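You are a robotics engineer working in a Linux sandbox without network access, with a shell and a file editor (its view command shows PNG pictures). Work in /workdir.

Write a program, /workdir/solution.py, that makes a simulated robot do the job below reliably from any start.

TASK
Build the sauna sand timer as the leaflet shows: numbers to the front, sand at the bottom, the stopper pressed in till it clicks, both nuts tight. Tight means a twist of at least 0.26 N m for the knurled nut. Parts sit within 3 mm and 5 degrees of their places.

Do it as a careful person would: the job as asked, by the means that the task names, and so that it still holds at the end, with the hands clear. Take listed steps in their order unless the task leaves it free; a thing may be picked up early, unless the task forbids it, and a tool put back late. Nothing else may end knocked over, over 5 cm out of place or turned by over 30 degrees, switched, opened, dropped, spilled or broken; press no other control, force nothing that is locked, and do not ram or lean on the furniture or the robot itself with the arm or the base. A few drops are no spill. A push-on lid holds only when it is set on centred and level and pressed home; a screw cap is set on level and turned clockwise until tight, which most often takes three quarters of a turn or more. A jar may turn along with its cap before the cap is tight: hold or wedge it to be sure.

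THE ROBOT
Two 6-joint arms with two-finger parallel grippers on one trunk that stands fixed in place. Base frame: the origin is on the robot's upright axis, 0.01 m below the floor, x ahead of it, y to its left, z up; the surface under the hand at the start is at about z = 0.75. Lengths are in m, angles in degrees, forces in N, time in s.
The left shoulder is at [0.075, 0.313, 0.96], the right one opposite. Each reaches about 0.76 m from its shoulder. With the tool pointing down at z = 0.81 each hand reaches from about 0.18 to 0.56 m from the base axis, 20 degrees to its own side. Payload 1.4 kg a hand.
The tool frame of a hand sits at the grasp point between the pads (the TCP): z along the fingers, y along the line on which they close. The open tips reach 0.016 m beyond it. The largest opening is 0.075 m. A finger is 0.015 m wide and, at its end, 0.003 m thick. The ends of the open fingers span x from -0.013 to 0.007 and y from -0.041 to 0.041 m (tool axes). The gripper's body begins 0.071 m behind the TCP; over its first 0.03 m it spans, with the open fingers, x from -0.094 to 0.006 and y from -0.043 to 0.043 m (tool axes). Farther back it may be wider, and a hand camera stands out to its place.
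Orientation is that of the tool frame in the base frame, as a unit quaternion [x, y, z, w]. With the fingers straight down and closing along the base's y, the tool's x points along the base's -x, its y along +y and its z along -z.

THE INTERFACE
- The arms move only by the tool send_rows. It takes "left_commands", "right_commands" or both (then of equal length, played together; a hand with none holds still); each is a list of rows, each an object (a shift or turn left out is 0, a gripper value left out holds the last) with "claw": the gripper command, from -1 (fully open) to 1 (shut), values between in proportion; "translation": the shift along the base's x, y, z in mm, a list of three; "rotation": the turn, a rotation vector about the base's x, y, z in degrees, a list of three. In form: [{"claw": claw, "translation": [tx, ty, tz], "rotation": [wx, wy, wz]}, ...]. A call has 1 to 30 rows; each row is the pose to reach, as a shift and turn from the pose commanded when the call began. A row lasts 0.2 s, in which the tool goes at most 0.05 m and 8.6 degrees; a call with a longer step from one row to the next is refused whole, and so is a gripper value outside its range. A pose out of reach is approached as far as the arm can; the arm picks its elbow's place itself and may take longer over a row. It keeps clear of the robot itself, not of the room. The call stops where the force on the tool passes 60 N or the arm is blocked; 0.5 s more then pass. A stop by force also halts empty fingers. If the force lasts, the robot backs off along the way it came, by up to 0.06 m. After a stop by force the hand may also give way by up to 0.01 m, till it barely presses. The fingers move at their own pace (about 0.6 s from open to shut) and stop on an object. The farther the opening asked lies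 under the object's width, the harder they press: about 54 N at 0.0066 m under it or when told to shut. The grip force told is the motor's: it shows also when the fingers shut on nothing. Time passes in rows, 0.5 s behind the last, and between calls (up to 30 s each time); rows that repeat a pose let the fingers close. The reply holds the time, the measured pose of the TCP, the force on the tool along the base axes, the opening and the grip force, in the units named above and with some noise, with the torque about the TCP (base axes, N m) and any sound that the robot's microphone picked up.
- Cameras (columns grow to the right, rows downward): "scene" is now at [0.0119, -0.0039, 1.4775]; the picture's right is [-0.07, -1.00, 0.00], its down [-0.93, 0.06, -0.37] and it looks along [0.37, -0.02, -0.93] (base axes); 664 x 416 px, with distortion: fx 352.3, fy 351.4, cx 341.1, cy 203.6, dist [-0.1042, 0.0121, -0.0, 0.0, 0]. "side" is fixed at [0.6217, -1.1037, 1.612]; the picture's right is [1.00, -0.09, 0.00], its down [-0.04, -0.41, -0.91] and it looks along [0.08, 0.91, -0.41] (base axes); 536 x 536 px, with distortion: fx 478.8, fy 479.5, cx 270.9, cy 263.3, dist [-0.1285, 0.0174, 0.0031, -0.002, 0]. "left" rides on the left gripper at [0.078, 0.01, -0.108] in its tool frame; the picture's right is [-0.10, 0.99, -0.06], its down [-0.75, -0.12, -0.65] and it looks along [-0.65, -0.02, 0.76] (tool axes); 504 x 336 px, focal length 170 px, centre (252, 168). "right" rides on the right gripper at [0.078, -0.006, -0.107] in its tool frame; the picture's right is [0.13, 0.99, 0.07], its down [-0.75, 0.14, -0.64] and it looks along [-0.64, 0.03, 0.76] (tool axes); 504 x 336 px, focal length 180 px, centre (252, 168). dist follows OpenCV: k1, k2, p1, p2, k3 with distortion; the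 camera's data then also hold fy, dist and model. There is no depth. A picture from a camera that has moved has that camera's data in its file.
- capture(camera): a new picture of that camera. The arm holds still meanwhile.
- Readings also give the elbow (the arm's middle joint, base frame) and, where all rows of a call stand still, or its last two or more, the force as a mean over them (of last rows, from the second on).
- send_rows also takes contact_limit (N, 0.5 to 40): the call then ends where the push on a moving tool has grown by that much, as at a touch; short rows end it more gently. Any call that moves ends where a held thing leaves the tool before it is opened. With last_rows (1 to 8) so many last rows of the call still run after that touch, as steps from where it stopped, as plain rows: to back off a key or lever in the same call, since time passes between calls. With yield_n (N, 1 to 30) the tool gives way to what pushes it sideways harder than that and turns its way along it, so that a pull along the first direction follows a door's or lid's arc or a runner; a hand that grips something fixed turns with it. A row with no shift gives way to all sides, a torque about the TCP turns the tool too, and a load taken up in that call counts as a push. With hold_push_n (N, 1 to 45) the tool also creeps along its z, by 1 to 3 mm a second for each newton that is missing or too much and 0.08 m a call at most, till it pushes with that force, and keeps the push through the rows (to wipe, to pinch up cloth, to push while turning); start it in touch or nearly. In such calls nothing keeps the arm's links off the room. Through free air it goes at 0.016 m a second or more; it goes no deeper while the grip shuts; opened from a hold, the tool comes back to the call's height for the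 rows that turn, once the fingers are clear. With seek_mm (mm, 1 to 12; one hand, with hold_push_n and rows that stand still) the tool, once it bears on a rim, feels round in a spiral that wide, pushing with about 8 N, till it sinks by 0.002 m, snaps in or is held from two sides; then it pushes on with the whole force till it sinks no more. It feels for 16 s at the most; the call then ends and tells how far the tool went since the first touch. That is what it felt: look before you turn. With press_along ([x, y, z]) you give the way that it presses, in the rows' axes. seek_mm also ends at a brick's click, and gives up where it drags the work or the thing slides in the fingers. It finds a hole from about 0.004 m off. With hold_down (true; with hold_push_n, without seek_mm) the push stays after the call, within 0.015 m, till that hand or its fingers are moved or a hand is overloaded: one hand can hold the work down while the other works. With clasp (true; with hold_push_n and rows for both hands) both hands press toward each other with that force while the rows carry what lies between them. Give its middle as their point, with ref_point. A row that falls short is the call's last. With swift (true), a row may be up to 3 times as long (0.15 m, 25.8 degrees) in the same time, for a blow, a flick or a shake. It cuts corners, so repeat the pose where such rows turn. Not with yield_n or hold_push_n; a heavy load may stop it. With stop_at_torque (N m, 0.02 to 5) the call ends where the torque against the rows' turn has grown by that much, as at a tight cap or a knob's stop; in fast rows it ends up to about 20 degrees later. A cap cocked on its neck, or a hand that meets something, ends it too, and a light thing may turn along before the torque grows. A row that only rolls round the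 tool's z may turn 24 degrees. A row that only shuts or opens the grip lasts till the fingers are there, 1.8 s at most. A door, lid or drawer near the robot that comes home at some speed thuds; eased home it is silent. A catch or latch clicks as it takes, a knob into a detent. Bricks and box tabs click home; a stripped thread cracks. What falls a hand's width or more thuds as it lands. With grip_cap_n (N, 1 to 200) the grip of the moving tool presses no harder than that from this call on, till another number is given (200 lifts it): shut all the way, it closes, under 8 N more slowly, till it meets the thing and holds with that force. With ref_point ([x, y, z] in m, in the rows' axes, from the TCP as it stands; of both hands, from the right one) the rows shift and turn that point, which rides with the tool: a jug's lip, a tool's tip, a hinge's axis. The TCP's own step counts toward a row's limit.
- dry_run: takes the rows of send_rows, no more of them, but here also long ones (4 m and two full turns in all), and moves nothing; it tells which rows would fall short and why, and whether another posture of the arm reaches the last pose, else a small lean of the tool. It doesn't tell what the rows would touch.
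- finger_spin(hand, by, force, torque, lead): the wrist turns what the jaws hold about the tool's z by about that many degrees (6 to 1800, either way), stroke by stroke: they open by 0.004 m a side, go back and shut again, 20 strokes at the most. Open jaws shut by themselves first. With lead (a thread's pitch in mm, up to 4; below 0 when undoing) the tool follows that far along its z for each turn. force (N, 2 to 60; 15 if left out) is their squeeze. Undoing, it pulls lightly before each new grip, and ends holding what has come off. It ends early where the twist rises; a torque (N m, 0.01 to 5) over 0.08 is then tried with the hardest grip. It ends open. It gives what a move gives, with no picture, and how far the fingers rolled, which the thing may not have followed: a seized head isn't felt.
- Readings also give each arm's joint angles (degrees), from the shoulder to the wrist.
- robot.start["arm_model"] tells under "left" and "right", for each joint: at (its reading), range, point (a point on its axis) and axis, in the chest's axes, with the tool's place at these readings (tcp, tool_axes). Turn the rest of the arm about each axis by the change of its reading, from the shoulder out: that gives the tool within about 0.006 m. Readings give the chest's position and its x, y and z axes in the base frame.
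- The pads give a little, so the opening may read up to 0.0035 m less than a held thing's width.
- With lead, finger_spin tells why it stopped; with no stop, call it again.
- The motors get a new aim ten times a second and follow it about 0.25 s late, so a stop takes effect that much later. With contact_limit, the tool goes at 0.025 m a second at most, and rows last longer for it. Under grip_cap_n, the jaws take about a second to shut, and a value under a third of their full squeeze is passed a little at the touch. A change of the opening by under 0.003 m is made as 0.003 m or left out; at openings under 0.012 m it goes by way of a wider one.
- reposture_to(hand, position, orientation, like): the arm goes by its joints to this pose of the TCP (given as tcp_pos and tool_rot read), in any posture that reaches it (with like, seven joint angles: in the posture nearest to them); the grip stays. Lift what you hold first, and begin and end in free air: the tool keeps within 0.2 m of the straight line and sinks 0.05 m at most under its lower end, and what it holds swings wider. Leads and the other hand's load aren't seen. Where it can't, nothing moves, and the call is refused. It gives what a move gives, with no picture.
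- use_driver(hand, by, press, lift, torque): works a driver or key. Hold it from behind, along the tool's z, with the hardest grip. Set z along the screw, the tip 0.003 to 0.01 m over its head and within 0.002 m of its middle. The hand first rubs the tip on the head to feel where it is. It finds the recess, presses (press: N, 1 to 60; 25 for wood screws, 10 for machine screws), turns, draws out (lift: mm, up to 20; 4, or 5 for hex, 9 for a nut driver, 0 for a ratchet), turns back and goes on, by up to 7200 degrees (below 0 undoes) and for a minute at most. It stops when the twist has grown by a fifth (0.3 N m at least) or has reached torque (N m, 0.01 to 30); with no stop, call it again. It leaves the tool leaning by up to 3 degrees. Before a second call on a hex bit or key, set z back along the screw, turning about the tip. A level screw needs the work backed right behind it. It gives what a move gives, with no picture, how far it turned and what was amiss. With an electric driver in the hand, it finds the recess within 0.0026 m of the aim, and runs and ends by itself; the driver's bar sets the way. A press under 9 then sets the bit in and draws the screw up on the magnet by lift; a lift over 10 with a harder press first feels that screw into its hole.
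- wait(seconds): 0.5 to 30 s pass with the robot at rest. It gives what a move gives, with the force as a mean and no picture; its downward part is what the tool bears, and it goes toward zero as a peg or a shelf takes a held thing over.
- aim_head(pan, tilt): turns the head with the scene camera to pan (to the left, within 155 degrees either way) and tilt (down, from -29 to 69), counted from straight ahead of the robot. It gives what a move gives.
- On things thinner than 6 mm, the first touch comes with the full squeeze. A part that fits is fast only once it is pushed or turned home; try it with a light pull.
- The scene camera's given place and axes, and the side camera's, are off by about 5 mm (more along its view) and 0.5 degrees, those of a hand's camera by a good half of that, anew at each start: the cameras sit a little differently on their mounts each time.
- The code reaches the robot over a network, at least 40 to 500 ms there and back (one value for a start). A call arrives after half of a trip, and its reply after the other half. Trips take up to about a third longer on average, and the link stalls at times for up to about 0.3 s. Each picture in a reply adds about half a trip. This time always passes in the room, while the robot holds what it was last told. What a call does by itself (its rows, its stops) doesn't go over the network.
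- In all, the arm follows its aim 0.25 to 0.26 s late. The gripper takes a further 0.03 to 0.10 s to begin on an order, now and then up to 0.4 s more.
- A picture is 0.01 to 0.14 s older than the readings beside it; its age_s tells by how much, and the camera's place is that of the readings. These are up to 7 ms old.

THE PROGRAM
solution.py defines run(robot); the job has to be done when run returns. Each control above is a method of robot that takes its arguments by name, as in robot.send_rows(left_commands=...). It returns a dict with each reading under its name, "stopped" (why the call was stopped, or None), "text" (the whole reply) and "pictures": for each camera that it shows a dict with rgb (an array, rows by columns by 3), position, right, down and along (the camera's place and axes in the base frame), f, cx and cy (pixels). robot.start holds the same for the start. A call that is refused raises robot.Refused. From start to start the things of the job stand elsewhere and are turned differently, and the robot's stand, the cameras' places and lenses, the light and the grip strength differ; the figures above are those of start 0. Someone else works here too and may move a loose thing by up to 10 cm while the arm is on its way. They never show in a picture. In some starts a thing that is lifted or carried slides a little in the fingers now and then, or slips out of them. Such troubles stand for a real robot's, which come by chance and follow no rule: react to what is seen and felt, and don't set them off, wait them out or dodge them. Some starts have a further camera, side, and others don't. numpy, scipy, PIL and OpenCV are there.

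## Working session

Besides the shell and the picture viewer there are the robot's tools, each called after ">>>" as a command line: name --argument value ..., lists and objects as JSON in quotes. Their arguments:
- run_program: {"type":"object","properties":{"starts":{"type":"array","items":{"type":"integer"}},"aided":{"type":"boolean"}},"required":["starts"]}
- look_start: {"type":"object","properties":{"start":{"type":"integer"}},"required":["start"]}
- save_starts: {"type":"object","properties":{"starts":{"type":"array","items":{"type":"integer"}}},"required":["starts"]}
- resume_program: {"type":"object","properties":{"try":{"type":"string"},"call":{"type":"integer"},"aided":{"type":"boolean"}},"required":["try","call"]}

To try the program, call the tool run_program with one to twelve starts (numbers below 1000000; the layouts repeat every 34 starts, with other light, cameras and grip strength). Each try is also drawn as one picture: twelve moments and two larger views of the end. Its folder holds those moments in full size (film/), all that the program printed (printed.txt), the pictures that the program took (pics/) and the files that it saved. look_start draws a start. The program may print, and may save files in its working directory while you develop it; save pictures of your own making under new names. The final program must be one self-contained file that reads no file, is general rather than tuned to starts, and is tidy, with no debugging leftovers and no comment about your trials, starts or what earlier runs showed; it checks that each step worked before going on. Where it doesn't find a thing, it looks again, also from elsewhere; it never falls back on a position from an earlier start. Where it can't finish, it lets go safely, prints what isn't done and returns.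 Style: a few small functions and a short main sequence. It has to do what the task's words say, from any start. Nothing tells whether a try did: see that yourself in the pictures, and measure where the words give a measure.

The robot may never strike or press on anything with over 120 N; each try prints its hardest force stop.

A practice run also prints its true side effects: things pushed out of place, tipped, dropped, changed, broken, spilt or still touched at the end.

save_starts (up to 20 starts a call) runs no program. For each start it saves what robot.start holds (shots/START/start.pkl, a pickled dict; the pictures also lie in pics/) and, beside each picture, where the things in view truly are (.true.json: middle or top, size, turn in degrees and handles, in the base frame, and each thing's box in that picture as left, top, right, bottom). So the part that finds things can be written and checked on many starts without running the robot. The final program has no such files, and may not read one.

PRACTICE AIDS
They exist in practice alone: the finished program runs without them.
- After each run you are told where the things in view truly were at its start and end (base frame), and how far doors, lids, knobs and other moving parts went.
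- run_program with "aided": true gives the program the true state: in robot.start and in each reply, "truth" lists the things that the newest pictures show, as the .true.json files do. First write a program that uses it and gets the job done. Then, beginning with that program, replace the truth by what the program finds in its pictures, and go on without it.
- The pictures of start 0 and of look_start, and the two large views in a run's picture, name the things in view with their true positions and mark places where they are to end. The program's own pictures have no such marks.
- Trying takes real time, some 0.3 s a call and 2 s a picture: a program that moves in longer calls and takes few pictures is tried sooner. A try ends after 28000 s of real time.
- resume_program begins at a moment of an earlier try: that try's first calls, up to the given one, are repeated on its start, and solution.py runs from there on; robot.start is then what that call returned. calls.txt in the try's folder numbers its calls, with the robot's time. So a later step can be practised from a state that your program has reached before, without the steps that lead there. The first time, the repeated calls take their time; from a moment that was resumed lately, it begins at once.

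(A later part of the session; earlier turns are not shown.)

View /workdir/pics/b.png

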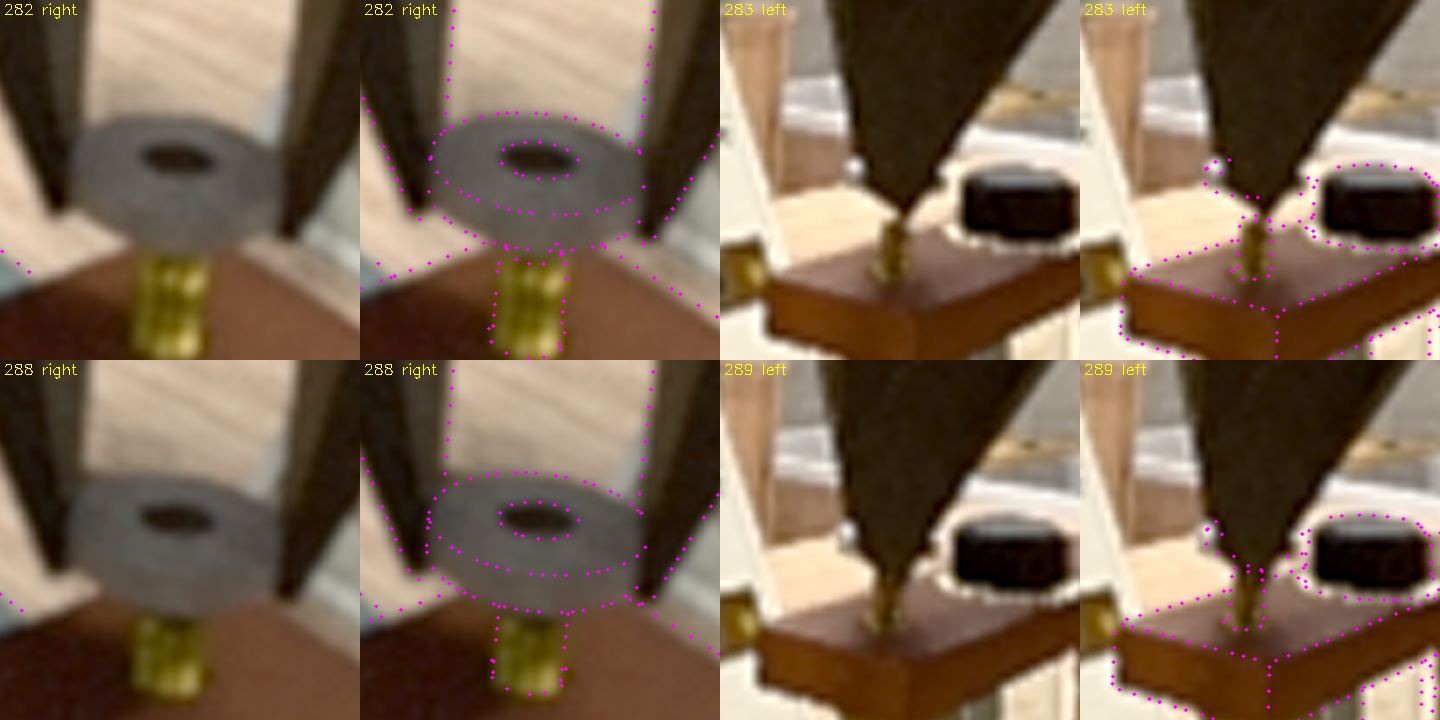

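```bash
cd /workdir; wc -l src/*.py; cat src/00_head.py src/10_arm.py src/20_shape.py src/30_kit.py
```

```text
   94 src/00_head.py
   50 src/10_arm.py
  112 src/20_shape.py
   96 src/30_kit.py
   86 src/40_picture.py
  293 src/50_model.py
  154 src/55_find.py
  116 src/60_room.py
  161 src/65_rig.py
   54 src/70_survey.py
  219 src/75_plan.py
  285 src/80_steps.py
   87 src/85_finish.py
 1807 total
"""Builds the sauna sand timer: scale, glass, spindles, crossbar, stopper, washers, nuts.

The arms' readings are some degrees off, so the program keeps a model of the kit and of
these errors, and fits it to the edges in every picture. Each part is looked at before it
is taken, in the hand above its place, and again after it is let go.
"""
import contextlib
import copy
import itertools
from collections import namedtuple
from functools import cached_property
from operator import itemgetter

import cv2
import numpy as np
from scipy.spatial import ConvexHull, KDTree
from scipy.spatial.transform import Rotation

MM = 1e-3
DEG = np.pi / 180
UP = np.array([0.0, 0.0, 1.0])
HANDS = ("left", "right")
SIDE = {"left": 1, "right": -1}
OTHER = {"left": "right", "right": "left"}
score_of = itemgetter(0)


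class Trouble(Exception):
    """A step did not work out."""


# ---------------------------------------------------------------- poses

def unit(v):
    return v / np.maximum(np.linalg.norm(v, axis=-1, keepdims=True), 1e-12)


def pose(at=(0, 0, 0), axes=None):
    T = np.eye(4)
    T[:3, 3] = at
    if axes is not None:
        T[:3, :3] = axes
    return T


def turn(axis, angle):
    """The pose that turns about the x (0), y (1) or z (2) axis."""
    T = np.eye(4)
    i, j = (axis + 1) % 3, (axis + 2) % 3
    T[i, i] = T[j, j] = np.cos(angle)
    T[j, i] = np.sin(angle)
    T[i, j] = -T[j, i]
    return T


def inverse(T):
    return pose(-T[:3, :3].T @ T[:3, 3], T[:3, :3].T)


def carry(T, points):
    return np.asarray(points) @ T[:3, :3].T + T[:3, 3]


def lifted(T, height):
    return pose(UP * height) @ T


def from_step(step):
    return pose(step[:3], Rotation.from_rotvec(step[3:]).as_matrix())


def to_step(T):
    return np.append(T[:3, 3], Rotation.from_matrix(T[:3, :3]).as_rotvec())


def turn_between(A, B):
    """The rotation vector, in the outer frame, that takes A's axes to B's."""
    return Rotation.from_matrix(B[:3, :3] @ A[:3, :3].T).as_rotvec()


def between(A, B, share):
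    axes = Rotation.from_rotvec(turn_between(A, B) * share).as_matrix() @ A[:3, :3]
    return pose(A[:3, 3] + share * (B[:3, 3] - A[:3, 3]), axes)


def heading(T):
    return np.arctan2(T[1, 0], T[0, 0])


def tool_pose(at, yaw, pitch):
    """A tool that points along the yaw and `pitch` below level, its fingers side by side."""
    return pose(at) @ turn(2, yaw) @ turn(1, np.pi / 2 + pitch)


# ---------------------------------------------------------------- the arms' geometry

JOINT_LOW = np.array([-148, -88, 2, -88, 2, -118]) * DEG
JOINT_HIGH = np.array([173, 118, 175, 88, 178, 118]) * DEG
SHOULDER_OUT, UPPER_ARM, FOREARM, ELBOW_RISE, WRIST = 0.02, 0.264, 0.245, 0.06, 0.074
WRIST_TO_TCP = np.array([0.044, 0.0, 0.1663])
FULL_OPENING = 0.075


def arm_root(hand):
    return np.array([0.06, 0.3 * SIDE[hand], 0.96])


def arm_frames(hand, q):
    """The tool's pose, and each joint's point and axis."""
    s = SIDE[hand]
    links = ((arm_root(hand), 2, -s, 0), ((SHOULDER_OUT, 0, 0), 1, 1, 0),
             ((0, 0, UPPER_ARM), 1, 1, np.pi / 2), ((FOREARM, 0, ELBOW_RISE), 1, 1, 0),
             ((WRIST, 0, 0), 2, s, np.pi / 2), ((0, 0, 0), 0, -s, 0))
    T, points, axes = np.eye(4), [], []
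    for angle, (offset, axis, sign, zero) in zip(q, links):
        T = T @ pose(offset) @ turn(axis, sign * (angle - zero))
        points.append(T[:3, 3])
        axes.append(sign * T[:3, axis])
    return T @ turn(1, np.pi / 2) @ pose(WRIST_TO_TCP), np.array(points), np.array(axes)


def corner_angle(a, b, opposite):
    return np.arccos(max(-1, min(1, (a * a + b * b - opposite * opposite) / (2 * a * b))))


def joint_angles(hand, T):
    """The joint angles for a tool pose, and how much of the arm's length is left over."""
    s, z = SIDE[hand], T[:3, 2]
    wrist = carry(T, -WRIST_TO_TCP) - arm_root(hand)
    swing = np.arctan2(wrist[1], wrist[0])
    ahead, beside = turn(2, swing)[:3, :2].T
    pitch = np.arctan2(-z[2], z @ ahead)
    lean = np.arcsin(np.clip(z @ beside, -1, 1))
    out = wrist @ ahead - SHOULDER_OUT - WRIST * np.cos(pitch)
    rise = wrist[2] + WRIST * np.sin(pitch)
    a, b, d = UPPER_ARM, np.hypot(FOREARM, ELBOW_RISE), np.hypot(out, rise)
    shoulder = np.arctan2(out, rise) - corner_angle(a, d, b)
    elbow = np.pi - corner_angle(a, b, d) + np.arctan2(ELBOW_RISE, FOREARM)
    y = (turn(2, swing) @ turn(1, pitch) @ turn(2, lean))[:3, :3].T @ T[:3, 1]
    q = [-s * swing, shoulder, elbow, pitch - shoulder - elbow + np.pi / 2,
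         np.pi / 2 + s * lean, -s * np.arctan2(y[2], y[1])]
    return np.array(q), a + b - d


# ---------------------------------------------------------------- shapes

class Shape:
    """A rigid thing as points on its edges and as convex solids. Sizes are given in mm."""

    def __init__(self, spacing=2.0):
        self.spacing = spacing
        self.points, self.runs, self.faces = np.zeros((0, 3)), np.zeros((0, 3)), np.zeros((0, 2, 3))
        self.sharp = np.zeros(0, bool)
        self.solids = []

    def edges(self, starts, ends, faces, sharp=True, spacing=None):
        starts, ends = np.asarray(starts, float), np.asarray(ends, float)
        lengths = np.linalg.norm(ends - starts, axis=1)
        counts = np.maximum(1, np.round(lengths / (spacing or self.spacing))).astype(int)
        edge = np.repeat(np.arange(len(starts)), counts)
        runs = (ends - starts)[edge] / counts[edge, None]
        steps = np.concatenate([np.arange(n) + 0.5 for n in counts])
        self.points = np.vstack([self.points, (starts[edge] + runs * steps[:, None]) * MM])
        self.runs = np.vstack([self.runs, runs * MM])
        self.faces = np.vstack([self.faces, np.broadcast_to(faces, (len(starts), 2, 3))[edge]])
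        self.sharp = np.append(self.sharp, np.full(len(edge), sharp))
        return self

    def solid(self, corners):
        hull = ConvexHull(np.asarray(corners) * MM)
        self.solids.append((hull.points[hull.vertices], np.unique(hull.equations.round(6), axis=0)))
        return self

    def hull(self, corners, sharp=True, spacing=None):
        hull = ConvexHull(corners)
        ends, faces = [], []
        for i, neighbours in enumerate(hull.neighbors):
            for corner, j in enumerate(neighbours):
                pair = hull.equations[[i, j], :3]
                if i < j and pair[0] @ pair[1] < 0.99999:
                    ends.append(hull.points[np.delete(hull.simplices[i], corner)])
                    faces.append(pair)
        ends = np.array(ends)
        return self.edges(ends[:, 0], ends[:, 1], faces, sharp, spacing).solid(corners)

    def box(self, length, width, low, high, at=(0, 0), spacing=None):
        return self.hull(np.vstack([oblong(length, width, z, at) for z in (low, high)]), True, spacing)

    def outline(self, corners, spacing=None):
        """The rim of a hole or patch on a face that looks up."""
        return self.edges(corners, np.roll(corners, -1, 0), [UP, UP], True, spacing)

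    def turned(self, profile, at=(0, 0), sides=32, opaque=True):
        """A body of revolution from (radius, height) pairs, foot first."""
        rings = [circle(r, z, at, sides) for r, z in profile]
        outward = unit(circle(1, 0, sides=sides) + np.roll(circle(1, 0, sides=sides), -1, 0))
        slopes = unit(np.diff([(0, profile[0][1]), *profile, (0, profile[-1][1])], axis=0))
        normals = [outward * dz - UP * dr for dr, dz in slopes]
        for i, ring in enumerate(rings):
            self.edges(ring, np.roll(ring, -1, 0), np.stack(normals[i:i + 2], 1),
                       slopes[i] @ slopes[i + 1] < 0.5)
        for low, high, normal in zip(rings, rings[1:], normals[1:]):
            if high[0, 2] > low[0, 2]:
                self.edges(low, high, np.stack([np.roll(normal, 1, 0), normal], 1), False)
                if opaque:
                    self.solid(np.vstack([low[::2], high[::2]]))
        return self

    def gaps(self, points):
        """How far the points lie outside the solids at least."""
        return np.min([beyond(planes, points) for _, planes in self.solids], 0)

    @cached_property
    def corners(self):
        return np.vstack([corners for corners, _ in self.solids])

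    @cached_property
    def bounds(self):
        """The planes of the box round the whole thing."""
        points = np.vstack([self.points, self.corners])
        return np.column_stack([np.vstack([np.eye(3), -np.eye(3)]), np.append(-points.max(0), points.min(0))])

    @cached_property
    def middle(self):
        return (self.points.min(0) + self.points.max(0)) / 2

    @cached_property
    def filling(self):
        """Points inside the solids."""
        step = 2.5 * self.spacing * MM
        lines = [np.linspace(low, high, int((high - low) / step) + 2)[1:-1]
                 for low, high in zip(self.corners.min(0), self.corners.max(0))]
        grid = np.stack(np.meshgrid(*lines), -1).reshape(-1, 3)
        return grid[self.gaps(grid) < -1.5 * MM]

    @cached_property
    def cloud(self):
        """Points that stand for the whole thing where room is checked."""
        points = np.vstack([self.corners, self.points, self.filling])
        return points[np.unique((points / (2 * self.spacing * MM)).round(), axis=0, return_index=True)[1]]


def beyond(planes, points):
    return (planes[:, :3] @ points.T + planes[:, 3:]).max(0)


def circle(radius, z, at=(0, 0), sides=32):
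    a = np.arange(sides) * 2 * np.pi / sides
    return np.column_stack([at[0] + radius * np.cos(a), at[1] + radius * np.sin(a), np.full(sides, z)])


def oblong(length, width, z, at=(0, 0)):
    return np.array([(at[0] + i * length / 2, at[1] + j * width / 2, z)
                     for i, j in ((-1, -1), (1, -1), (1, 1), (-1, 1))])


# ---------------------------------------------------------------- the kit and the hands
# Sizes in mm for a kit of size 1. Each thing's frame sits in the middle of its foot;
# on the board and the base, x runs to the robot's right and y away from it.

RODS = ((-56, -3), (56, -3))
SEAT, SLOT = (0, -3), (0, 20.2)
BASE_TOP, ROD_TOP = 20, 146.4
JIG, GLASS_HOLDER, SCALE_HOLDER = (0, 33.5), (-190, 90.5), (-300, 90.5)
SPINDLE_PEGS, WASHER_PEGS, RAILS = ((-290, -50), (-190, -50)), ((240, 0), (310, 0)), ((210, 97), (280, 97))


def mirrored(half):
    """A whole profile from its lower half."""
    return half + [(r, 2 * half[-1][1] - z) for r, z in half[-2::-1]]


def board_shape():
    board = Shape(3).outline(oblong(711.4, 311.4, 0))
    for side in (1, -1):
        board.box(12, 46, 0, 8.7, (side * 81.7, JIG[1]))
        for row in (1, -1):
            board.box(40, 12, 0, 8.7, (side * 55, JIG[1] + row * 37.7))
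    for spindle_peg, washer_peg, rail in zip(SPINDLE_PEGS, WASHER_PEGS, RAILS):
        board.turned([(3.6, 0), (3.6, 30)], spindle_peg, 16).turned([(7, 0), (7, 8)], washer_peg, 16)
        board.box(10, 60, 0, 8, rail)
    return board.box(50, 50, 0, 15.9, GLASS_HOLDER).box(70, 30, 0, 15.8, SCALE_HOLDER)


def base_shape():
    base = Shape(1.5).box(150, 62, 0, BASE_TOP)
    for rod in RODS:
        base.turned([(3.95, BASE_TOP), (3.95, ROD_TOP - 2.6), (3.1, ROD_TOP)], rod, 24)
    return base.outline(circle(13.55, BASE_TOP, SEAT)).outline(oblong(50.9, 6, BASE_TOP, SLOT))


def crossbar_shape():
    crossbar = Shape(1.5).box(150, 44, 0, 14).outline(circle(13.9, 14)).outline(circle(19.2, 14))
    crossbar.solids.clear()
    for side in (1, -1):
        crossbar.outline(circle(4.6, 14, (side * 56, 0)))
        for length, width, at in ((62, 44, (side * 44, 0)), (28, 8, (0, side * 18))):
            crossbar.solid(np.vstack([oblong(length, width, z, at) for z in (0, 14)]))
    return crossbar


def finger_shape(side):
    finger, mirror = Shape(), np.array([1, side, 1])
    for line in ([(7.3, 0, 14), (7.3, 1.7, 12.6), (7.1, 6.3, -12.2), (7.9, 12.5, -29.2), (7.8, 20.6, -48.2)],
                 [(10.3, 20, -54.2), (12.6, 18.8, -60.2)],
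                 [(-4.6, 0, 15.8), (-18.6, 0, -0.2), (-31.6, 0, -21.2), (-39.9, 0, -34.2)]):
        finger.edges(line[:-1] * mirror, line[1:] * mirror, [(1, 0, 0), (1, 0, 0)])
    finger.solid([(7.3, 0, 14), (7.3, 2, 13), (-4.6, 0, 15.8), (-4.6, 2, 15.8), (-18.6, 0, 0),
                  (7.3, 0, -13), (7.3, 6.5, -13), (-27, 0, -13), (-27, 6.5, -13)] * mirror)
    return finger.solid([(7.3, 0, -11), (7.3, 6, -11), (-25, 0, -11), (-25, 6, -11), (8, 21, -50),
                         (11, 0, -71), (11, 20, -71), (-75, 0, -71), (-75, 24, -71)] * mirror)


def palm_shape():
    palm = Shape(4).box(102, 96, -101, -71, (-44, 0))
    return palm.hull(np.vstack([circle(34, z, (-44, 0), 8) for z in (-100, -200)]))


def camera_shape():
    return Shape(3).box(32, 46, -135, -100, (88, 0)).box(100, 30, -145, -115, (40, 0))


def leaflet_shape():
    """The room in which the leaflet may stand behind the board."""
    return Shape(8).hull([(x, y, z) for x in (-300, 300) for y, z in ((195, 0), (265, 255), (300, 255), (300, 0))])


SPINDLE = Shape(1.5).turned(mirrored([(10.5, 0), (10.5, 11.8), (8.15, 16.2), (10.44, 21), (8.66, 27.3),
                                      (10.41, 40), (10.5, 50)])).outline(circle(4.4, 100))
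WASHER = Shape(1.2).turned([(12, 0), (12, 4.3)]).outline(circle(4.4, 4.3))
NUT = Shape(1.2).turned([(13, 0), (13, 13), (11.4, 15.4), (5.5, 18)])
KIT = {
    "mat": Shape(3).outline(oblong(711.4, 311.4, 0)),
    "board": board_shape(),
    "base": base_shape(),
    "scale": Shape(1.5).box(50, 5, 0, 106),
    "glass": Shape(1.5).turned([(12.3, 1.5), (12.3, 36.3)])
                       .turned(mirrored([(13, 0), (13, 40.2), (6.7, 52), (2.9, 58)]), opaque=False),
    "spindle 1": SPINDLE, "spindle 2": SPINDLE,
    "crossbar": crossbar_shape(),
    "stopper": Shape(1.5).turned([(12.6, 0), (13.3, 7), (17, 7), (17, 19.8), (13.8, 23)]),
    "washer 1": WASHER, "washer 2": WASHER,
    "nut 1": NUT, "nut 2": NUT,
}
PINCH, FINGERTIP = pose((0, 0, 0.008)), pose((0.007, 0, 0.014))
FINGER = {side: finger_shape(side) for side in (1, -1)}
FINGERS = {f"{hand} finger {side}": (hand, side) for hand in HANDS for side in (1, -1)}
PALM, CAMERA, LEAFLET = palm_shape(), camera_shape(), leaflet_shape()
CHEST = Shape(8).box(40, 800, 860, 960, (140, 0))
SHAPES = {**KIT, **{name: FINGER[side] for name, (_, side) in FINGERS.items()}, "left": PALM, "right": PALM}
```

```bash
cd /workdir; cat src/60_room.py src/65_rig.py
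```

```text
# ---------------------------------------------------------------- reach and room

ARM_RADIUS = 0.05
HANDS_APART = 0.03
SAG = 0.006
PLAYS = (0.016, 0.008, 0.024)


def ease(model, hand, T):
    """From 0 at the edge of the arm's reach to 1 well inside it; below 0 out of reach."""
    joints, spare = model.joints_for(hand, T)
    slack = np.minimum(joints - JOINT_LOW, JOINT_HIGH - joints) - np.array([4, 4, 4, 4, 15, 4]) * DEG
    return min(1.0, (spare - 0.006) / 0.04, slack.min() / (12 * DEG))


def hand_pieces(opening):
    return [(PALM, np.eye(4)), (CAMERA, np.eye(4))] + [(FINGER[s], pose((0, s * opening / 2, 0))) for s in (1, -1)]


def bones(model, hand, T):
    """Points along the middle of the forearm and wrist."""
    elbow, forearm_end, wrist = arm_frames(hand, model.joints_for(hand, T)[0])[1][2:5]
    return np.vstack([np.linspace(elbow, forearm_end, 9), np.linspace(forearm_end, wrist, 4)])


def route(model, hand, T, height, back=0.0):
    """A way through the joints to a pose, that rises to a height, draws back and eases round its corners."""
    def drawn_back(at, distance):
        return pose(distance * unit((arm_root(hand) - carry(at, -WRIST_TO_TCP)) * (1, 1, 0))) @ at

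    def joints(at):
        lacking = max(0.0, 0.006 - model.joints_for(hand, at)[1])
        return model.joints_for(hand, drawn_back(at, 1.5 * lacking))[0].clip(JOINT_LOW + 3 * DEG, JOINT_HIGH - 3 * DEG)

    start, path = model.where(hand), []
    up, over = (lifted(end, max(0, height - end[2, 3])) for end in (start, T))
    stops = [start, up, drawn_back(up, back), drawn_back(over, back), over, T]
    for leg, (A, B) in enumerate(zip(stops, stops[1:])):
        a, b = joints(A), joints(B)
        length = max(np.linalg.norm((B - A)[:3, 3]) / 0.03, np.abs(b - a).max() / (7 * DEG))
        shares = (1 - np.cos(np.linspace(0, np.pi, int(length + 2 * min(1, length) + 1.99))[1:])) / 2
        path += [a + share * (b - a) if leg == 2 else joints(between(A, B, share)) for share in shares]
    return path or [joints(T)]


class Room:
    """All that a hand could run into, as points."""

    def __init__(self, model, hand, ignore=()):
        self.model, self.hand, self.floor = model, hand, model.where("board")[2, 3]
        names = [n for n in KIT if n in model.values and n not in ignore and model.parents[n] != hand]
        clouds = [carry(model.where(n), KIT[n].cloud * model.size) for n in names]
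        self.points = np.vstack([*clouds, carry(model.where("board"), LEAFLET.cloud), CHEST.cloud])
        self.padding, self.tree = np.zeros(len(self.points)), KDTree(self.points)
        if OTHER[hand] not in ignore:
            self.add_hand(model.where(OTHER[hand]), model.opening[OTHER[hand]])

    def add_hand(self, T, opening):
        skin = bones(self.model, OTHER[self.hand], T)[:, None] + np.vstack([np.eye(3), -np.eye(3)]) * ARM_RADIUS
        self.points = np.vstack([self.points, *skin, *(carry(T @ at, s.cloud) for s, at in hand_pieces(opening))])
        self.padding = np.append(self.padding, np.full(len(self.points) - len(self.padding), HANDS_APART))
        self.tree = KDTree(self.points)

    def gap(self, T, opening, load=None):
        """The room round the hand at this pose, up to 30 mm. A load is a part's name and its pose in the hand."""
        points = carry(inverse(T), self.points)
        distances, nearest = self.tree.query(bones(self.model, self.hand, T), distance_upper_bound=0.12)
        gap = min(0.03, (distances - self.padding.take(nearest, mode="clip")).min() - ARM_RADIUS)
        for shape, at in hand_pieces(opening):
            spare = 0.0 if shape in FINGER.values() else 0.006
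            local = points - at[:3, 3]
            near = beyond(shape.bounds, local) - self.padding < gap + spare
            gap = min(gap, carry(T @ at, shape.corners)[:, 2].min() - self.floor - spare,
                      (shape.gaps(local[near]) - self.padding[near]).min(initial=1) - spare)
        if load:
            local = carry(inverse(load[1]), points) / self.model.size
            gap = min(gap, beyond(KIT[load[0]].bounds, local).min(),
                      carry(T @ load[1], KIT[load[0]].cloud)[:, 2].min() - self.floor)
        return gap

    def best_opening(self, T, width):
        """The most room that fingers can have which are open round some width, and their opening for it."""
        best = (-1.0, width)
        for opening in np.minimum(np.add(PLAYS, width), FULL_OPENING):
            best = max(best, (self.gap(T, opening), opening))
            if not -0.01 < best[0] < 0.007:
                break
        return best

    def way_to(self, T, load=None):
        """The shortest way to a pose that keeps well clear of everything, or else clearest; None if there is none."""
        model, hand = self.model, self.hand

        def gap(at):
            return self.gap(lifted(at, -SAG), model.opening[hand], load)

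        def crowding(path, limit):
            total = 0.0
            for joints in np.linspace([model.joints[hand]] + path[:-1], path, 3, endpoint=False).reshape(-1, 6)[::-1]:
                at = model.hand_at(hand, joints)
                free = gap(at)
                wanted = min(0.022, *(least + 0.3 * np.linalg.norm(at[:3, 3] - end) for end, least in ends))
                total += max(0.0, wanted - free)
                if total >= limit or free < min(0.006, *(least for _, least in ends)):
                    return np.inf
            return total

        ends, best = [(end[:3, 3], gap(end) - 0.003) for end in (model.where(hand), T)], (np.inf, None)
        for back, height in itertools.product((0, 0.08), self.floor + np.arange(0.05, 0.4, 0.04)):
            path = route(model, hand, T, height, back)
            best = min(best, (crowding(path, best[0]), path), key=score_of)
            if best[0] < 0.003:
                break
        return best[1]


# ---------------------------------------------------------------- moving and looking

EMPTY = 0.0015
STIFFNESS = np.array([80, 78, 80, 14, 10, 10])
FRICTION = np.array([0.22, 0.7, 0.62, 0.7, 0.45, 0.4]) * DEG
SWERVE = np.array([-0.7, -0.3, 0, 0, -1.5, -1.5]) * DEG
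# Row by row: the share of a hop's height and of its swerve that is left.
HOP = ((1, 1), (1, 1), (1, 0.55), (0.95, 0.22), (0.7, 0.05), (0.47, 0), (0.3, 0), (0.16, 0), (0.06, 0), (0, 0), (0, 0))
HOP_HEIGHT = 0.012
PARKED = {hand: tool_pose((0.3, 0.53 * SIDE[hand], 1.0), 30 * SIDE[hand] * DEG, 70 * DEG) for hand in HANDS}


def line(A, B, step):
    """Poses from A to B, without A, a step or four degrees apart."""
    length = max(np.linalg.norm((B - A)[:3, 3]) / step, np.linalg.norm(turn_between(A, B)) / (4 * DEG))
    return [between(A, B, share) for share in np.linspace(0, 1, int(length) + 2)[1:]]


class Rig:
    """The robot together with the model. All poses are true ones, not the readings."""

    def __init__(self, robot):
        self.robot, self.model, self.told = robot, Model(), {}
        self.take_in(robot.start)
        self.aim = dict(self.told)
        self.parked, self.trim, self.grasp = set(), dict.fromkeys(HANDS, 0), None

    def take_in(self, reply):
        self.reply = reply
        for hand in HANDS:
            axes = Rotation.from_quat(reply[hand + "_tool_rot"]).as_matrix()
            self.told[hand] = pose(reply[hand + "_tcp_pos"], axes)
            self.model.read(hand, self.told[hand], reply[hand + "_gripper_width"])

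    def force(self, hand):
        return np.array(self.reply[hand + "_ft_force"])

    def twist(self, hand, name):
        """The torque with which a part resists being turned clockwise."""
        lever = (self.model.where(hand) - self.model.where(name))[:3, 3]
        return self.reply[hand + "_ft_torque"][2] + np.cross(lever, self.force(hand))[2]

    def leaning(self, hand, point):
        """How far each joint has to be told to go on for the hand to press straight down on a point with 1 N."""
        joints = self.model.joints[hand] + self.model.joint_errors(hand)
        (_, points, axes), root = arm_frames(hand, joints), self.model.root_error(hand)
        return -np.cross(axes @ root[:3, :3].T, point - carry(root, points))[:, 2] / STIFFNESS

    def load(self, hand):
        """The part in a hand and its pose there, if any."""
        return next(((n, self.model.values[n]) for n in KIT if self.model.parents.get(n) == hand), None)

    def picture(self, camera):
        picture = Picture(camera, self.robot.capture(camera=camera)["pictures"][camera])
        if camera in HANDS and camera + " lens" not in self.model.values:
            self.model.put(camera + " lens", inverse(self.told[camera]) @ picture.told_pose,
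                           doubt(2.5, 3.5, 0.35, 0.35), camera)
        return picture

    def look(self, *cameras, unsure=()):
        self.take_in(self.robot.wait(seconds=0.5))
        pictures = [self.picture(camera) for camera in cameras]
        for picture in pictures:
            align(self.model, picture, unsure)
        return pictures

    def send(self, hand, aims, claw=None, **options):
        """Sends poses as rows, with more rows between those that lie too far apart."""
        poses = []
        for A, B in zip([self.aim[hand]] + aims, aims):
            count = int(max(np.linalg.norm((B - A)[:3, 3]) / 0.048, np.linalg.norm(turn_between(A, B)) / (8.2 * DEG)))
            poses += [between(A, B, share) for share in np.linspace(0, 1, count + 2)[1:]]
        poses = [pose(T[:3, 3].round(4), T[:3, :3]) for T in poses]
        for first in range(0, len(poses), 20):
            chunk, start = poses[first:first + 20], self.aim[hand]
            rows = [{"translation": ((T - start)[:3, 3] / MM).tolist(),
                     "rotation": (turn_between(start, T) / DEG).tolist(),
                     **({} if claw is None else {"claw": claw})} for T in chunk]
            self.take_in(self.robot.send_rows(**{hand + "_commands": rows}, **options))
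            self.aim[hand] = chunk[-1]
            if self.reply["stopped"] or "out of reach" in self.reply["text"]:
                self.aim[hand] = self.told[hand]
                raise Trouble(self.reply["stopped"] or f"the {hand} hand fell short")

    def drive(self, hand, path, **options):
        self.parked.discard(hand)
        self.send(hand, [arm_frames(hand, joints)[0] for joints in path], **options)

    def follow(self, hand, poses, **options):
        path, spares = zip(*(self.model.joints_for(hand, T) for T in poses))
        if min(spares) < 0.002 or np.any((path < JOINT_LOW + 1.5 * DEG) | (path > JOINT_HIGH - 1.5 * DEG)):
            raise Trouble(f"the {hand} hand can't reach there")
        self.drive(hand, path, **options)

    def command(self, hand):
        """Where the hand would be if it had no friction and touched nothing."""
        return self.model.hand_at(hand, joint_angles(hand, self.aim[hand])[0])

    def lag(self, hand):
        return (self.model.where(hand) - self.command(hand))[2, 3]

    def slide(self, hand, T, step=0.01):
        self.follow(hand, line(self.command(hand), T, step))

    def turned(self, hand, at, angle):
        """The command that turns the hand clockwise about the upright through a pose."""
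        centre = pose(at[:3, 3] + (self.command(hand) - self.model.where(hand))[:3, 3])
        return centre @ turn(2, -angle) @ inverse(centre) @ self.command(hand)

    def nudge(self, hand, shift):
        start, shares = self.command(hand), np.linspace(0, 1, 2 + int(np.sqrt(np.linalg.norm(shift) / (0.7 * MM))))
        self.follow(hand, [pose(shift * np.sin(share * np.pi / 2)) @ start for share in shares[1:]])

    def hop(self, hand, T):
        """Comes down on a pose with each joint from a set side, so that friction stops it by a known amount short."""
        model = self.model
        model.backlash[hand] = np.sign(SWERVE) * BACKLASH
        low, high = (model.joints_for(hand, lifted(T, height))[0] for height in (0, HOP_HEIGHT))
        friction = np.sign(high - low + SWERVE) * FRICTION
        end = low - friction + self.trim[hand]
        path = [end + height * (high - low) + swerve * (SWERVE + 2.3 * friction) for height, swerve in HOP]
        if model.where(hand)[2, 3] < T[2, 3] + HOP_HEIGHT / 2:
            path.insert(0, model.joints[hand] + (high - low) / 2 + friction)
        self.follow(hand, [model.hand_at(hand, joints) for joints in path])
        model.backlash[hand] = np.sign(SWERVE) * BACKLASH

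    def settle(self, hand, tip, goal, within):
        """Brings a frame that rides with the hand to a pose in free air, and learns how far off the joints stop."""
        model, T = self.model, goal @ inverse(tip)
        for _ in range(6):
            self.hop(hand, T)
            gain = 0.6 if np.any(self.trim[hand]) else 0.9
            self.trim[hand] = self.trim[hand] + gain * (model.joints_for(hand, T)[0] - model.joints[hand])
            miss = (model.where(hand) @ tip - goal)[:3, 3]
            say('   settle', miss / MM, turn_between(T, model.where(hand)) / DEG, self.trim[hand] / DEG)
            if np.abs(miss).max() < within:
                return
            if np.abs(self.trim[hand]).max() > 3 * DEG:
                break
        raise Trouble(f"the {hand} hand is held back")

    def travel(self, hand, T):
        path = Room(self.model, hand).way_to(T, self.load(hand))
        if not path:
            raise Trouble(f"the {hand} hand has no clear way")
        self.trim[hand] = 0
        self.drive(hand, path)

    def park(self, hand):
        if hand not in self.parked:
            self.travel(hand, PARKED[hand])
            self.parked.add(hand)

    def open(self, hand, opening):
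        if abs(opening - self.model.opening[hand]) > 3 * MM:
            self.send(hand, [self.aim[hand]], claw=max(-1.0, 1 - 2 * opening / FULL_OPENING))

    def shut(self, hand, squeeze):
        self.send(hand, [self.aim[hand]], claw=1.0, grip_cap_n=squeeze)
```

```bash
cd /workdir; cat src/75_plan.py
```

```text
# ---------------------------------------------------------------- choosing grips and views

# place: the part's foot in the base's frame (mm); rim: the height at which it meets its hole or rod;
# slack: how far above its place it is let go; squeeze: N.
Part = namedtuple("Part", "place rim slack squeeze")
PARTS = {
    "scale": Part((*SLOT, 8), BASE_TOP, 0, 35),
    "glass": Part((*SEAT, 8), BASE_TOP, 0, 20),
    "spindle 1": Part((*RODS[1], 20), ROD_TOP, 1, 25),
    "spindle 2": Part((*RODS[0], 20), ROD_TOP, 1, 25),
    "crossbar": Part((*SEAT, 120), ROD_TOP, 0.5, 40),
    "stopper": Part((*SEAT, 127), 134, 2, 25),
    "washer 1": Part((*RODS[0], 134), ROD_TOP, 4, 20),
    "washer 2": Part((*RODS[1], 134), ROD_TOP, 4, 20),
    "nut 1": Part((*RODS[0], 138.3), ROD_TOP, 8, 25),
    "nut 2": Part((*RODS[1], 138.3), ROD_TOP, 8, 25),
}

# How a part can be pinched: where (mm ahead, aside and up, as the hand comes), its width there,
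# and how the hand may be pitched, and is turned and rolled (degrees). The middle pitch is the best.
Hold = namedtuple("Hold", "point width pitches yaw roll", defaults=(0, 0))
ANY, STEEP, SLANT = range(10, 91, 8), range(42, 91, 6), range(30, 55, 4)
HOLDS = {
    "scale": [Hold((0, 0, 97), 50, ANY, yaw) for yaw in (90, 270)]
             + [Hold((-8, 0, 90), 5, ANY, yaw) for yaw in (0, 180)]
             + [Hold((-7.5, 0, 75), 50, ANY, yaw) for yaw in (90, 270)],
    "glass": [Hold((0, 0, z), 26, ANY) for z in (100, 108, 88)],
    "spindle": [Hold((0, 0, z), 21, ANY) for z in (84, 50)],
    "crossbar": [Hold((x, 0, 11.3), 44, STEEP) for x in (0, -25, 25)]
                + [Hold((-17.8, 2 * side, 8.3), 18, SLANT, 90, 90 * side) for side in (1, -1)],
    "stopper": [Hold((0, 0, 18.5), 34, STEEP)],
    "washer": [Hold((0, 0, z), 24, STEEP) for z in (7, 10)],
    "nut": [Hold((0, 0, 12), 26, STEEP)],
}
FIRST_TURN = 45 * DEG
NUT_OPENING = 0.046

# A hand's pose in the part's frame, and how well it does, from 0 to 1.
Grip = namedtuple("Grip", "score hand width pose")


def place_of(model, name, height=0.0):
    return model.where("base") @ pose(np.array(PARTS[name].place) * MM * model.size + height * UP)


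def rim_height(model, name):
    """How far above its place the part meets its hole or rod."""
    return (PARTS[name].rim - PARTS[name].place[2]) * MM * model.size


def way_in(model, name):
    """Where the part is let go, and where it is held for a first look before it goes in."""
    offset = (0, -0.015, 0.03) if PARTS[name].rim == BASE_TOP else (0, 0, 0.02)
    return [place_of(model, name, PARTS[name].slack * MM) @ turn(2, -FIRST_TURN * (kind(name) == "nut")),
            place_of(model, name, rim_height(model, name)) @ pose(offset)]


def way_down(at):
    return [at, lifted(at, 0.05)]


def spins_of(name):
    """The turns about its foot that leave a part as good as before."""
    return [turn(2, yaw * DEG) for yaw in range(0, 360, {"scale": 360, "crossbar": 180}.get(name, 15))]


def easiest(room, grips, way, width):
    """The score of the grip that best reaches both ends of a way, and that grip."""
    model, hand, (low, high) = room.model, room.hand, way

    def comfort(grip):
        first = ease(model, hand, low @ grip)
        if first < 0:
            return first
        lean = abs(model.joints_for(hand, low @ grip)[0][4] - np.pi / 2)
        return min(first, ease(model, hand, high @ grip)) * (1 - 0.1 * lean)

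    best = (0.0, None)
    for bound, grip in sorted(((comfort(grip), grip) for grip in grips), key=score_of, reverse=True):
        if bound <= best[0]:
            break
        if room.best_opening(low @ grip, width)[0] > 0.3 * MM:
            gap = min(room.best_opening(lifted(low, height) @ grip, width)[0] for height in (0.007, 0.02))
            best = max(best, (bound * min(1, gap / 0.007), grip), key=score_of)
    return best


def grips_at(model, name, way):
    """For either hand and each hold, the best grip on the part if it stood at the low end of a way."""
    model, grips = model.copy(), []
    model.put(name, way[0], np.zeros(6))
    for room in (Room(model, hand, ignore=HANDS) for hand in HANDS):
        for order, hold in enumerate(HOLDS[kind(name)]):
            point, width = np.array(hold.point) * MM * model.size, hold.width * MM * model.size
            for pitch in hold.pitches:
                T = turn(2, hold.yaw * DEG) @ tool_pose(point, 0, pitch * DEG) @ turn(2, hold.roll * DEG)
                score, T = easiest(room, [spin @ T @ inverse(PINCH) for spin in spins_of(name)], way, width)
                liking = 1 - 0.03 * order - 0.3 * abs(pitch - np.mean(hold.pitches)) / np.ptp(hold.pitches)
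                grips.append(Grip(score * liking, room.hand, width, T))
    return grips


def best_of_both(taking, leaving):
    """The grip that does best both for taking a part and for leaving it."""
    scores = np.minimum([grip.score for grip in taking], [grip.score for grip in leaving])
    return taking[scores.argmax()]._replace(score=scores.max())


def resting_spots(model, name):
    """Free spots where the part can be left for a while. The scale topples unless it leans on a spindle."""
    if name == "scale":
        posts = [post for post in ("spindle 1", "spindle 2") if model.where(post)[2, 2] > 0.99]
        spots = [(post, model.where(post) @ turn(2, yaw * DEG) @ pose((0, 0.027 * side * model.size, 0.3 * MM))
                  @ turn(0, 6 * side * DEG)) for post in posts for yaw in range(0, 360, 30) for side in (1, -1)]
    else:
        spots = [(None, model.where("board") @ pose((x, y, 0)) @ turn(2, yaw * DEG))
                 for x, y in zip(np.linspace(-0.15, 0.15, 7), itertools.cycle((-0.06, -0.09)))
                 for yaw in range(0, 360 // len(spins_of(name)), 30)]
    rooms = {post: Room(model, "left", ignore=(*HANDS, name, post)) for post in dict(spots)}
    return [at for post, at in spots if rooms[post].tree.query(carry(at, KIT[name].cloud))[0].min() > 0.008]


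def stopovers(model, name):
    """For each resting spot: how well the part gets on from there, its pose and its grips there."""
    spots = [(at, grips_at(model, name, way_down(at))) for at in resting_spots(model, name)]
    last = grips_at(model, name, way_in(model, name))
    onward = [(best_of_both(grips, last).score, at, grips) for at, grips in spots]
    return [(max(score, *(0.3 * min(s, best_of_both(grips, g).score) for s, _, g in onward)), at, grips)
            for score, at, grips in onward]


def choose_grip(model, name):
    """A grip that takes the part to its place, or else to a spot where it can be gripped anew."""
    first = grips_at(model, name, way_down(model.where(name)))
    options = [best_of_both(first, grips_at(model, name, way_in(model, name)))]
    if options[0].score < 0.25:
        for onward, _, grips in stopovers(model, name):
            grip = best_of_both(first, grips)
            options.append(grip._replace(score=0.35 * min(grip.score, onward)))
    grip = max(options, key=score_of)
    if grip.score <= 0:
        raise Trouble(f"no hand can take the {name} to its place")
    say('grip', name, grip.hand, grip.score, options[0].score, grip.width / MM, np.arcsin(-grip.pose[2, 2]) / DEG)
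    return grip


def best_spin(model, name, way):
    """How well the held part can be left at the low end of a way, and how it is best turned for that."""
    hand, held = model.parents[name], model.values[name]
    score, grip = easiest(Room(model, hand, ignore=HANDS), [spin @ inverse(held) for spin in spins_of(name)],
                          [lifted(way[0], 0.002), way[1]], model.opening[hand])
    return score, grip @ held if score else None


def choose_stopover(model, name):
    options = [(0.0, None)]
    for onward, at, _ in stopovers(model, name):
        score, spin = best_spin(model, name, way_down(at))
        if score:
            options.append((min(score, onward) + 0.05 * (score + onward), at @ spin))
    score, at = max(options, key=score_of)
    if not score:
        raise Trouble(f"there is no spot to stand the {name} on")
    return at


def steepest_pose(model, point):
    """The hand whose shut fingers can point down on a point most steeply, and its pose."""
    rooms, spot = [Room(model, hand, ignore=HANDS) for hand in HANDS], pose(point)
    for pitch in range(74, 10, -4):
        poses = [tool_pose((0, 0, 0), yaw * DEG, pitch * DEG) @ inverse(FINGERTIP) for yaw in range(-90, 91, 5)]
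        score, T, hand = max(((*easiest(room, poses, [lifted(spot, 0.004), lifted(spot, 0.02)], 0), room.hand)
                              for room in rooms), key=score_of)
        if score > 0.5:
            return hand, spot @ T
    raise Trouble("no hand reaches there")


def view_pose(model, hand, targets, along, works=()):
    """A pose from which the hand's camera sees the targets along a line, clear of the other hand's work."""
    room, model, worker = Room(model, hand), model.copy(), OTHER[hand]
    for T in works:
        room.add_hand(T, model.opening[worker] + max(PLAYS))
        model.joints[worker] = model.joints_for(worker, T)[0]
    focus, lens, views = np.mean(targets, 0), model.values[hand + " lens"][:3, 3], []
    for yaw, slope, distance, aside, above in itertools.product(
            np.arange(-100, 101, 15) * DEG, (12 * DEG, 32 * DEG), (0.14, 0.17, 0.21, 0.27, 0.35),
            (-33 * DEG, 0, 33 * DEG), (5 * DEG, 22 * DEG)):
        eye = focus - distance * tool_pose(focus, yaw, slope)[:3, 2]
        T = tool_pose(eye, yaw + aside, slope + 40 * DEG - above) @ pose(-lens)
        views.append((abs(unit(along[:2]) @ (np.cos(yaw), np.sin(yaw))) / distance, eye, T))
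    best = (0.0, None)
    for bound, eye, T in sorted(views, key=score_of, reverse=True):
        if bound <= best[0]:
            break
        if ease(model, hand, T) > 0.2 and room.gap(T, model.opening[hand]) > 0.025:
            model.joints[hand] = model.joints_for(hand, T)[0]
            score = bound * np.mean(~model.hidden(eye, targets, ignore=KIT)) ** 2
            if score > best[0] and room.way_to(T):
                best = (score, T)
    return best


def longest_stroke(model, name):
    """The hand that can turn a nut farthest in one go, and its poses from the nut's foot, clockwise."""
    place, strokes = pose(place_of(model, name)[:3, 3]), []
    for hand, pitch in itertools.product(HANDS, range(82, 10, -8)):
        room = Room(model, hand, ignore=(*HANDS, name))
        poses = [tool_pose(UP * 0.0115, yaw * DEG, pitch * DEG) @ inverse(PINCH) for yaw in range(180, -181, -6)]
        for free, run in itertools.groupby(poses, key=lambda T: ease(model, hand, lifted(place, 0.02) @ T) > 0.3
                                           and room.gap(place @ T, NUT_OPENING) > 0.003):
            run = list(run)
            strokes.append((free * (len(run) - 1) * np.sqrt(pitch), hand, run))
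    score, hand, stroke = max(strokes, key=score_of)
    if not score:
        raise Trouble(f"no hand can turn {name}")
    return hand, stroke
```

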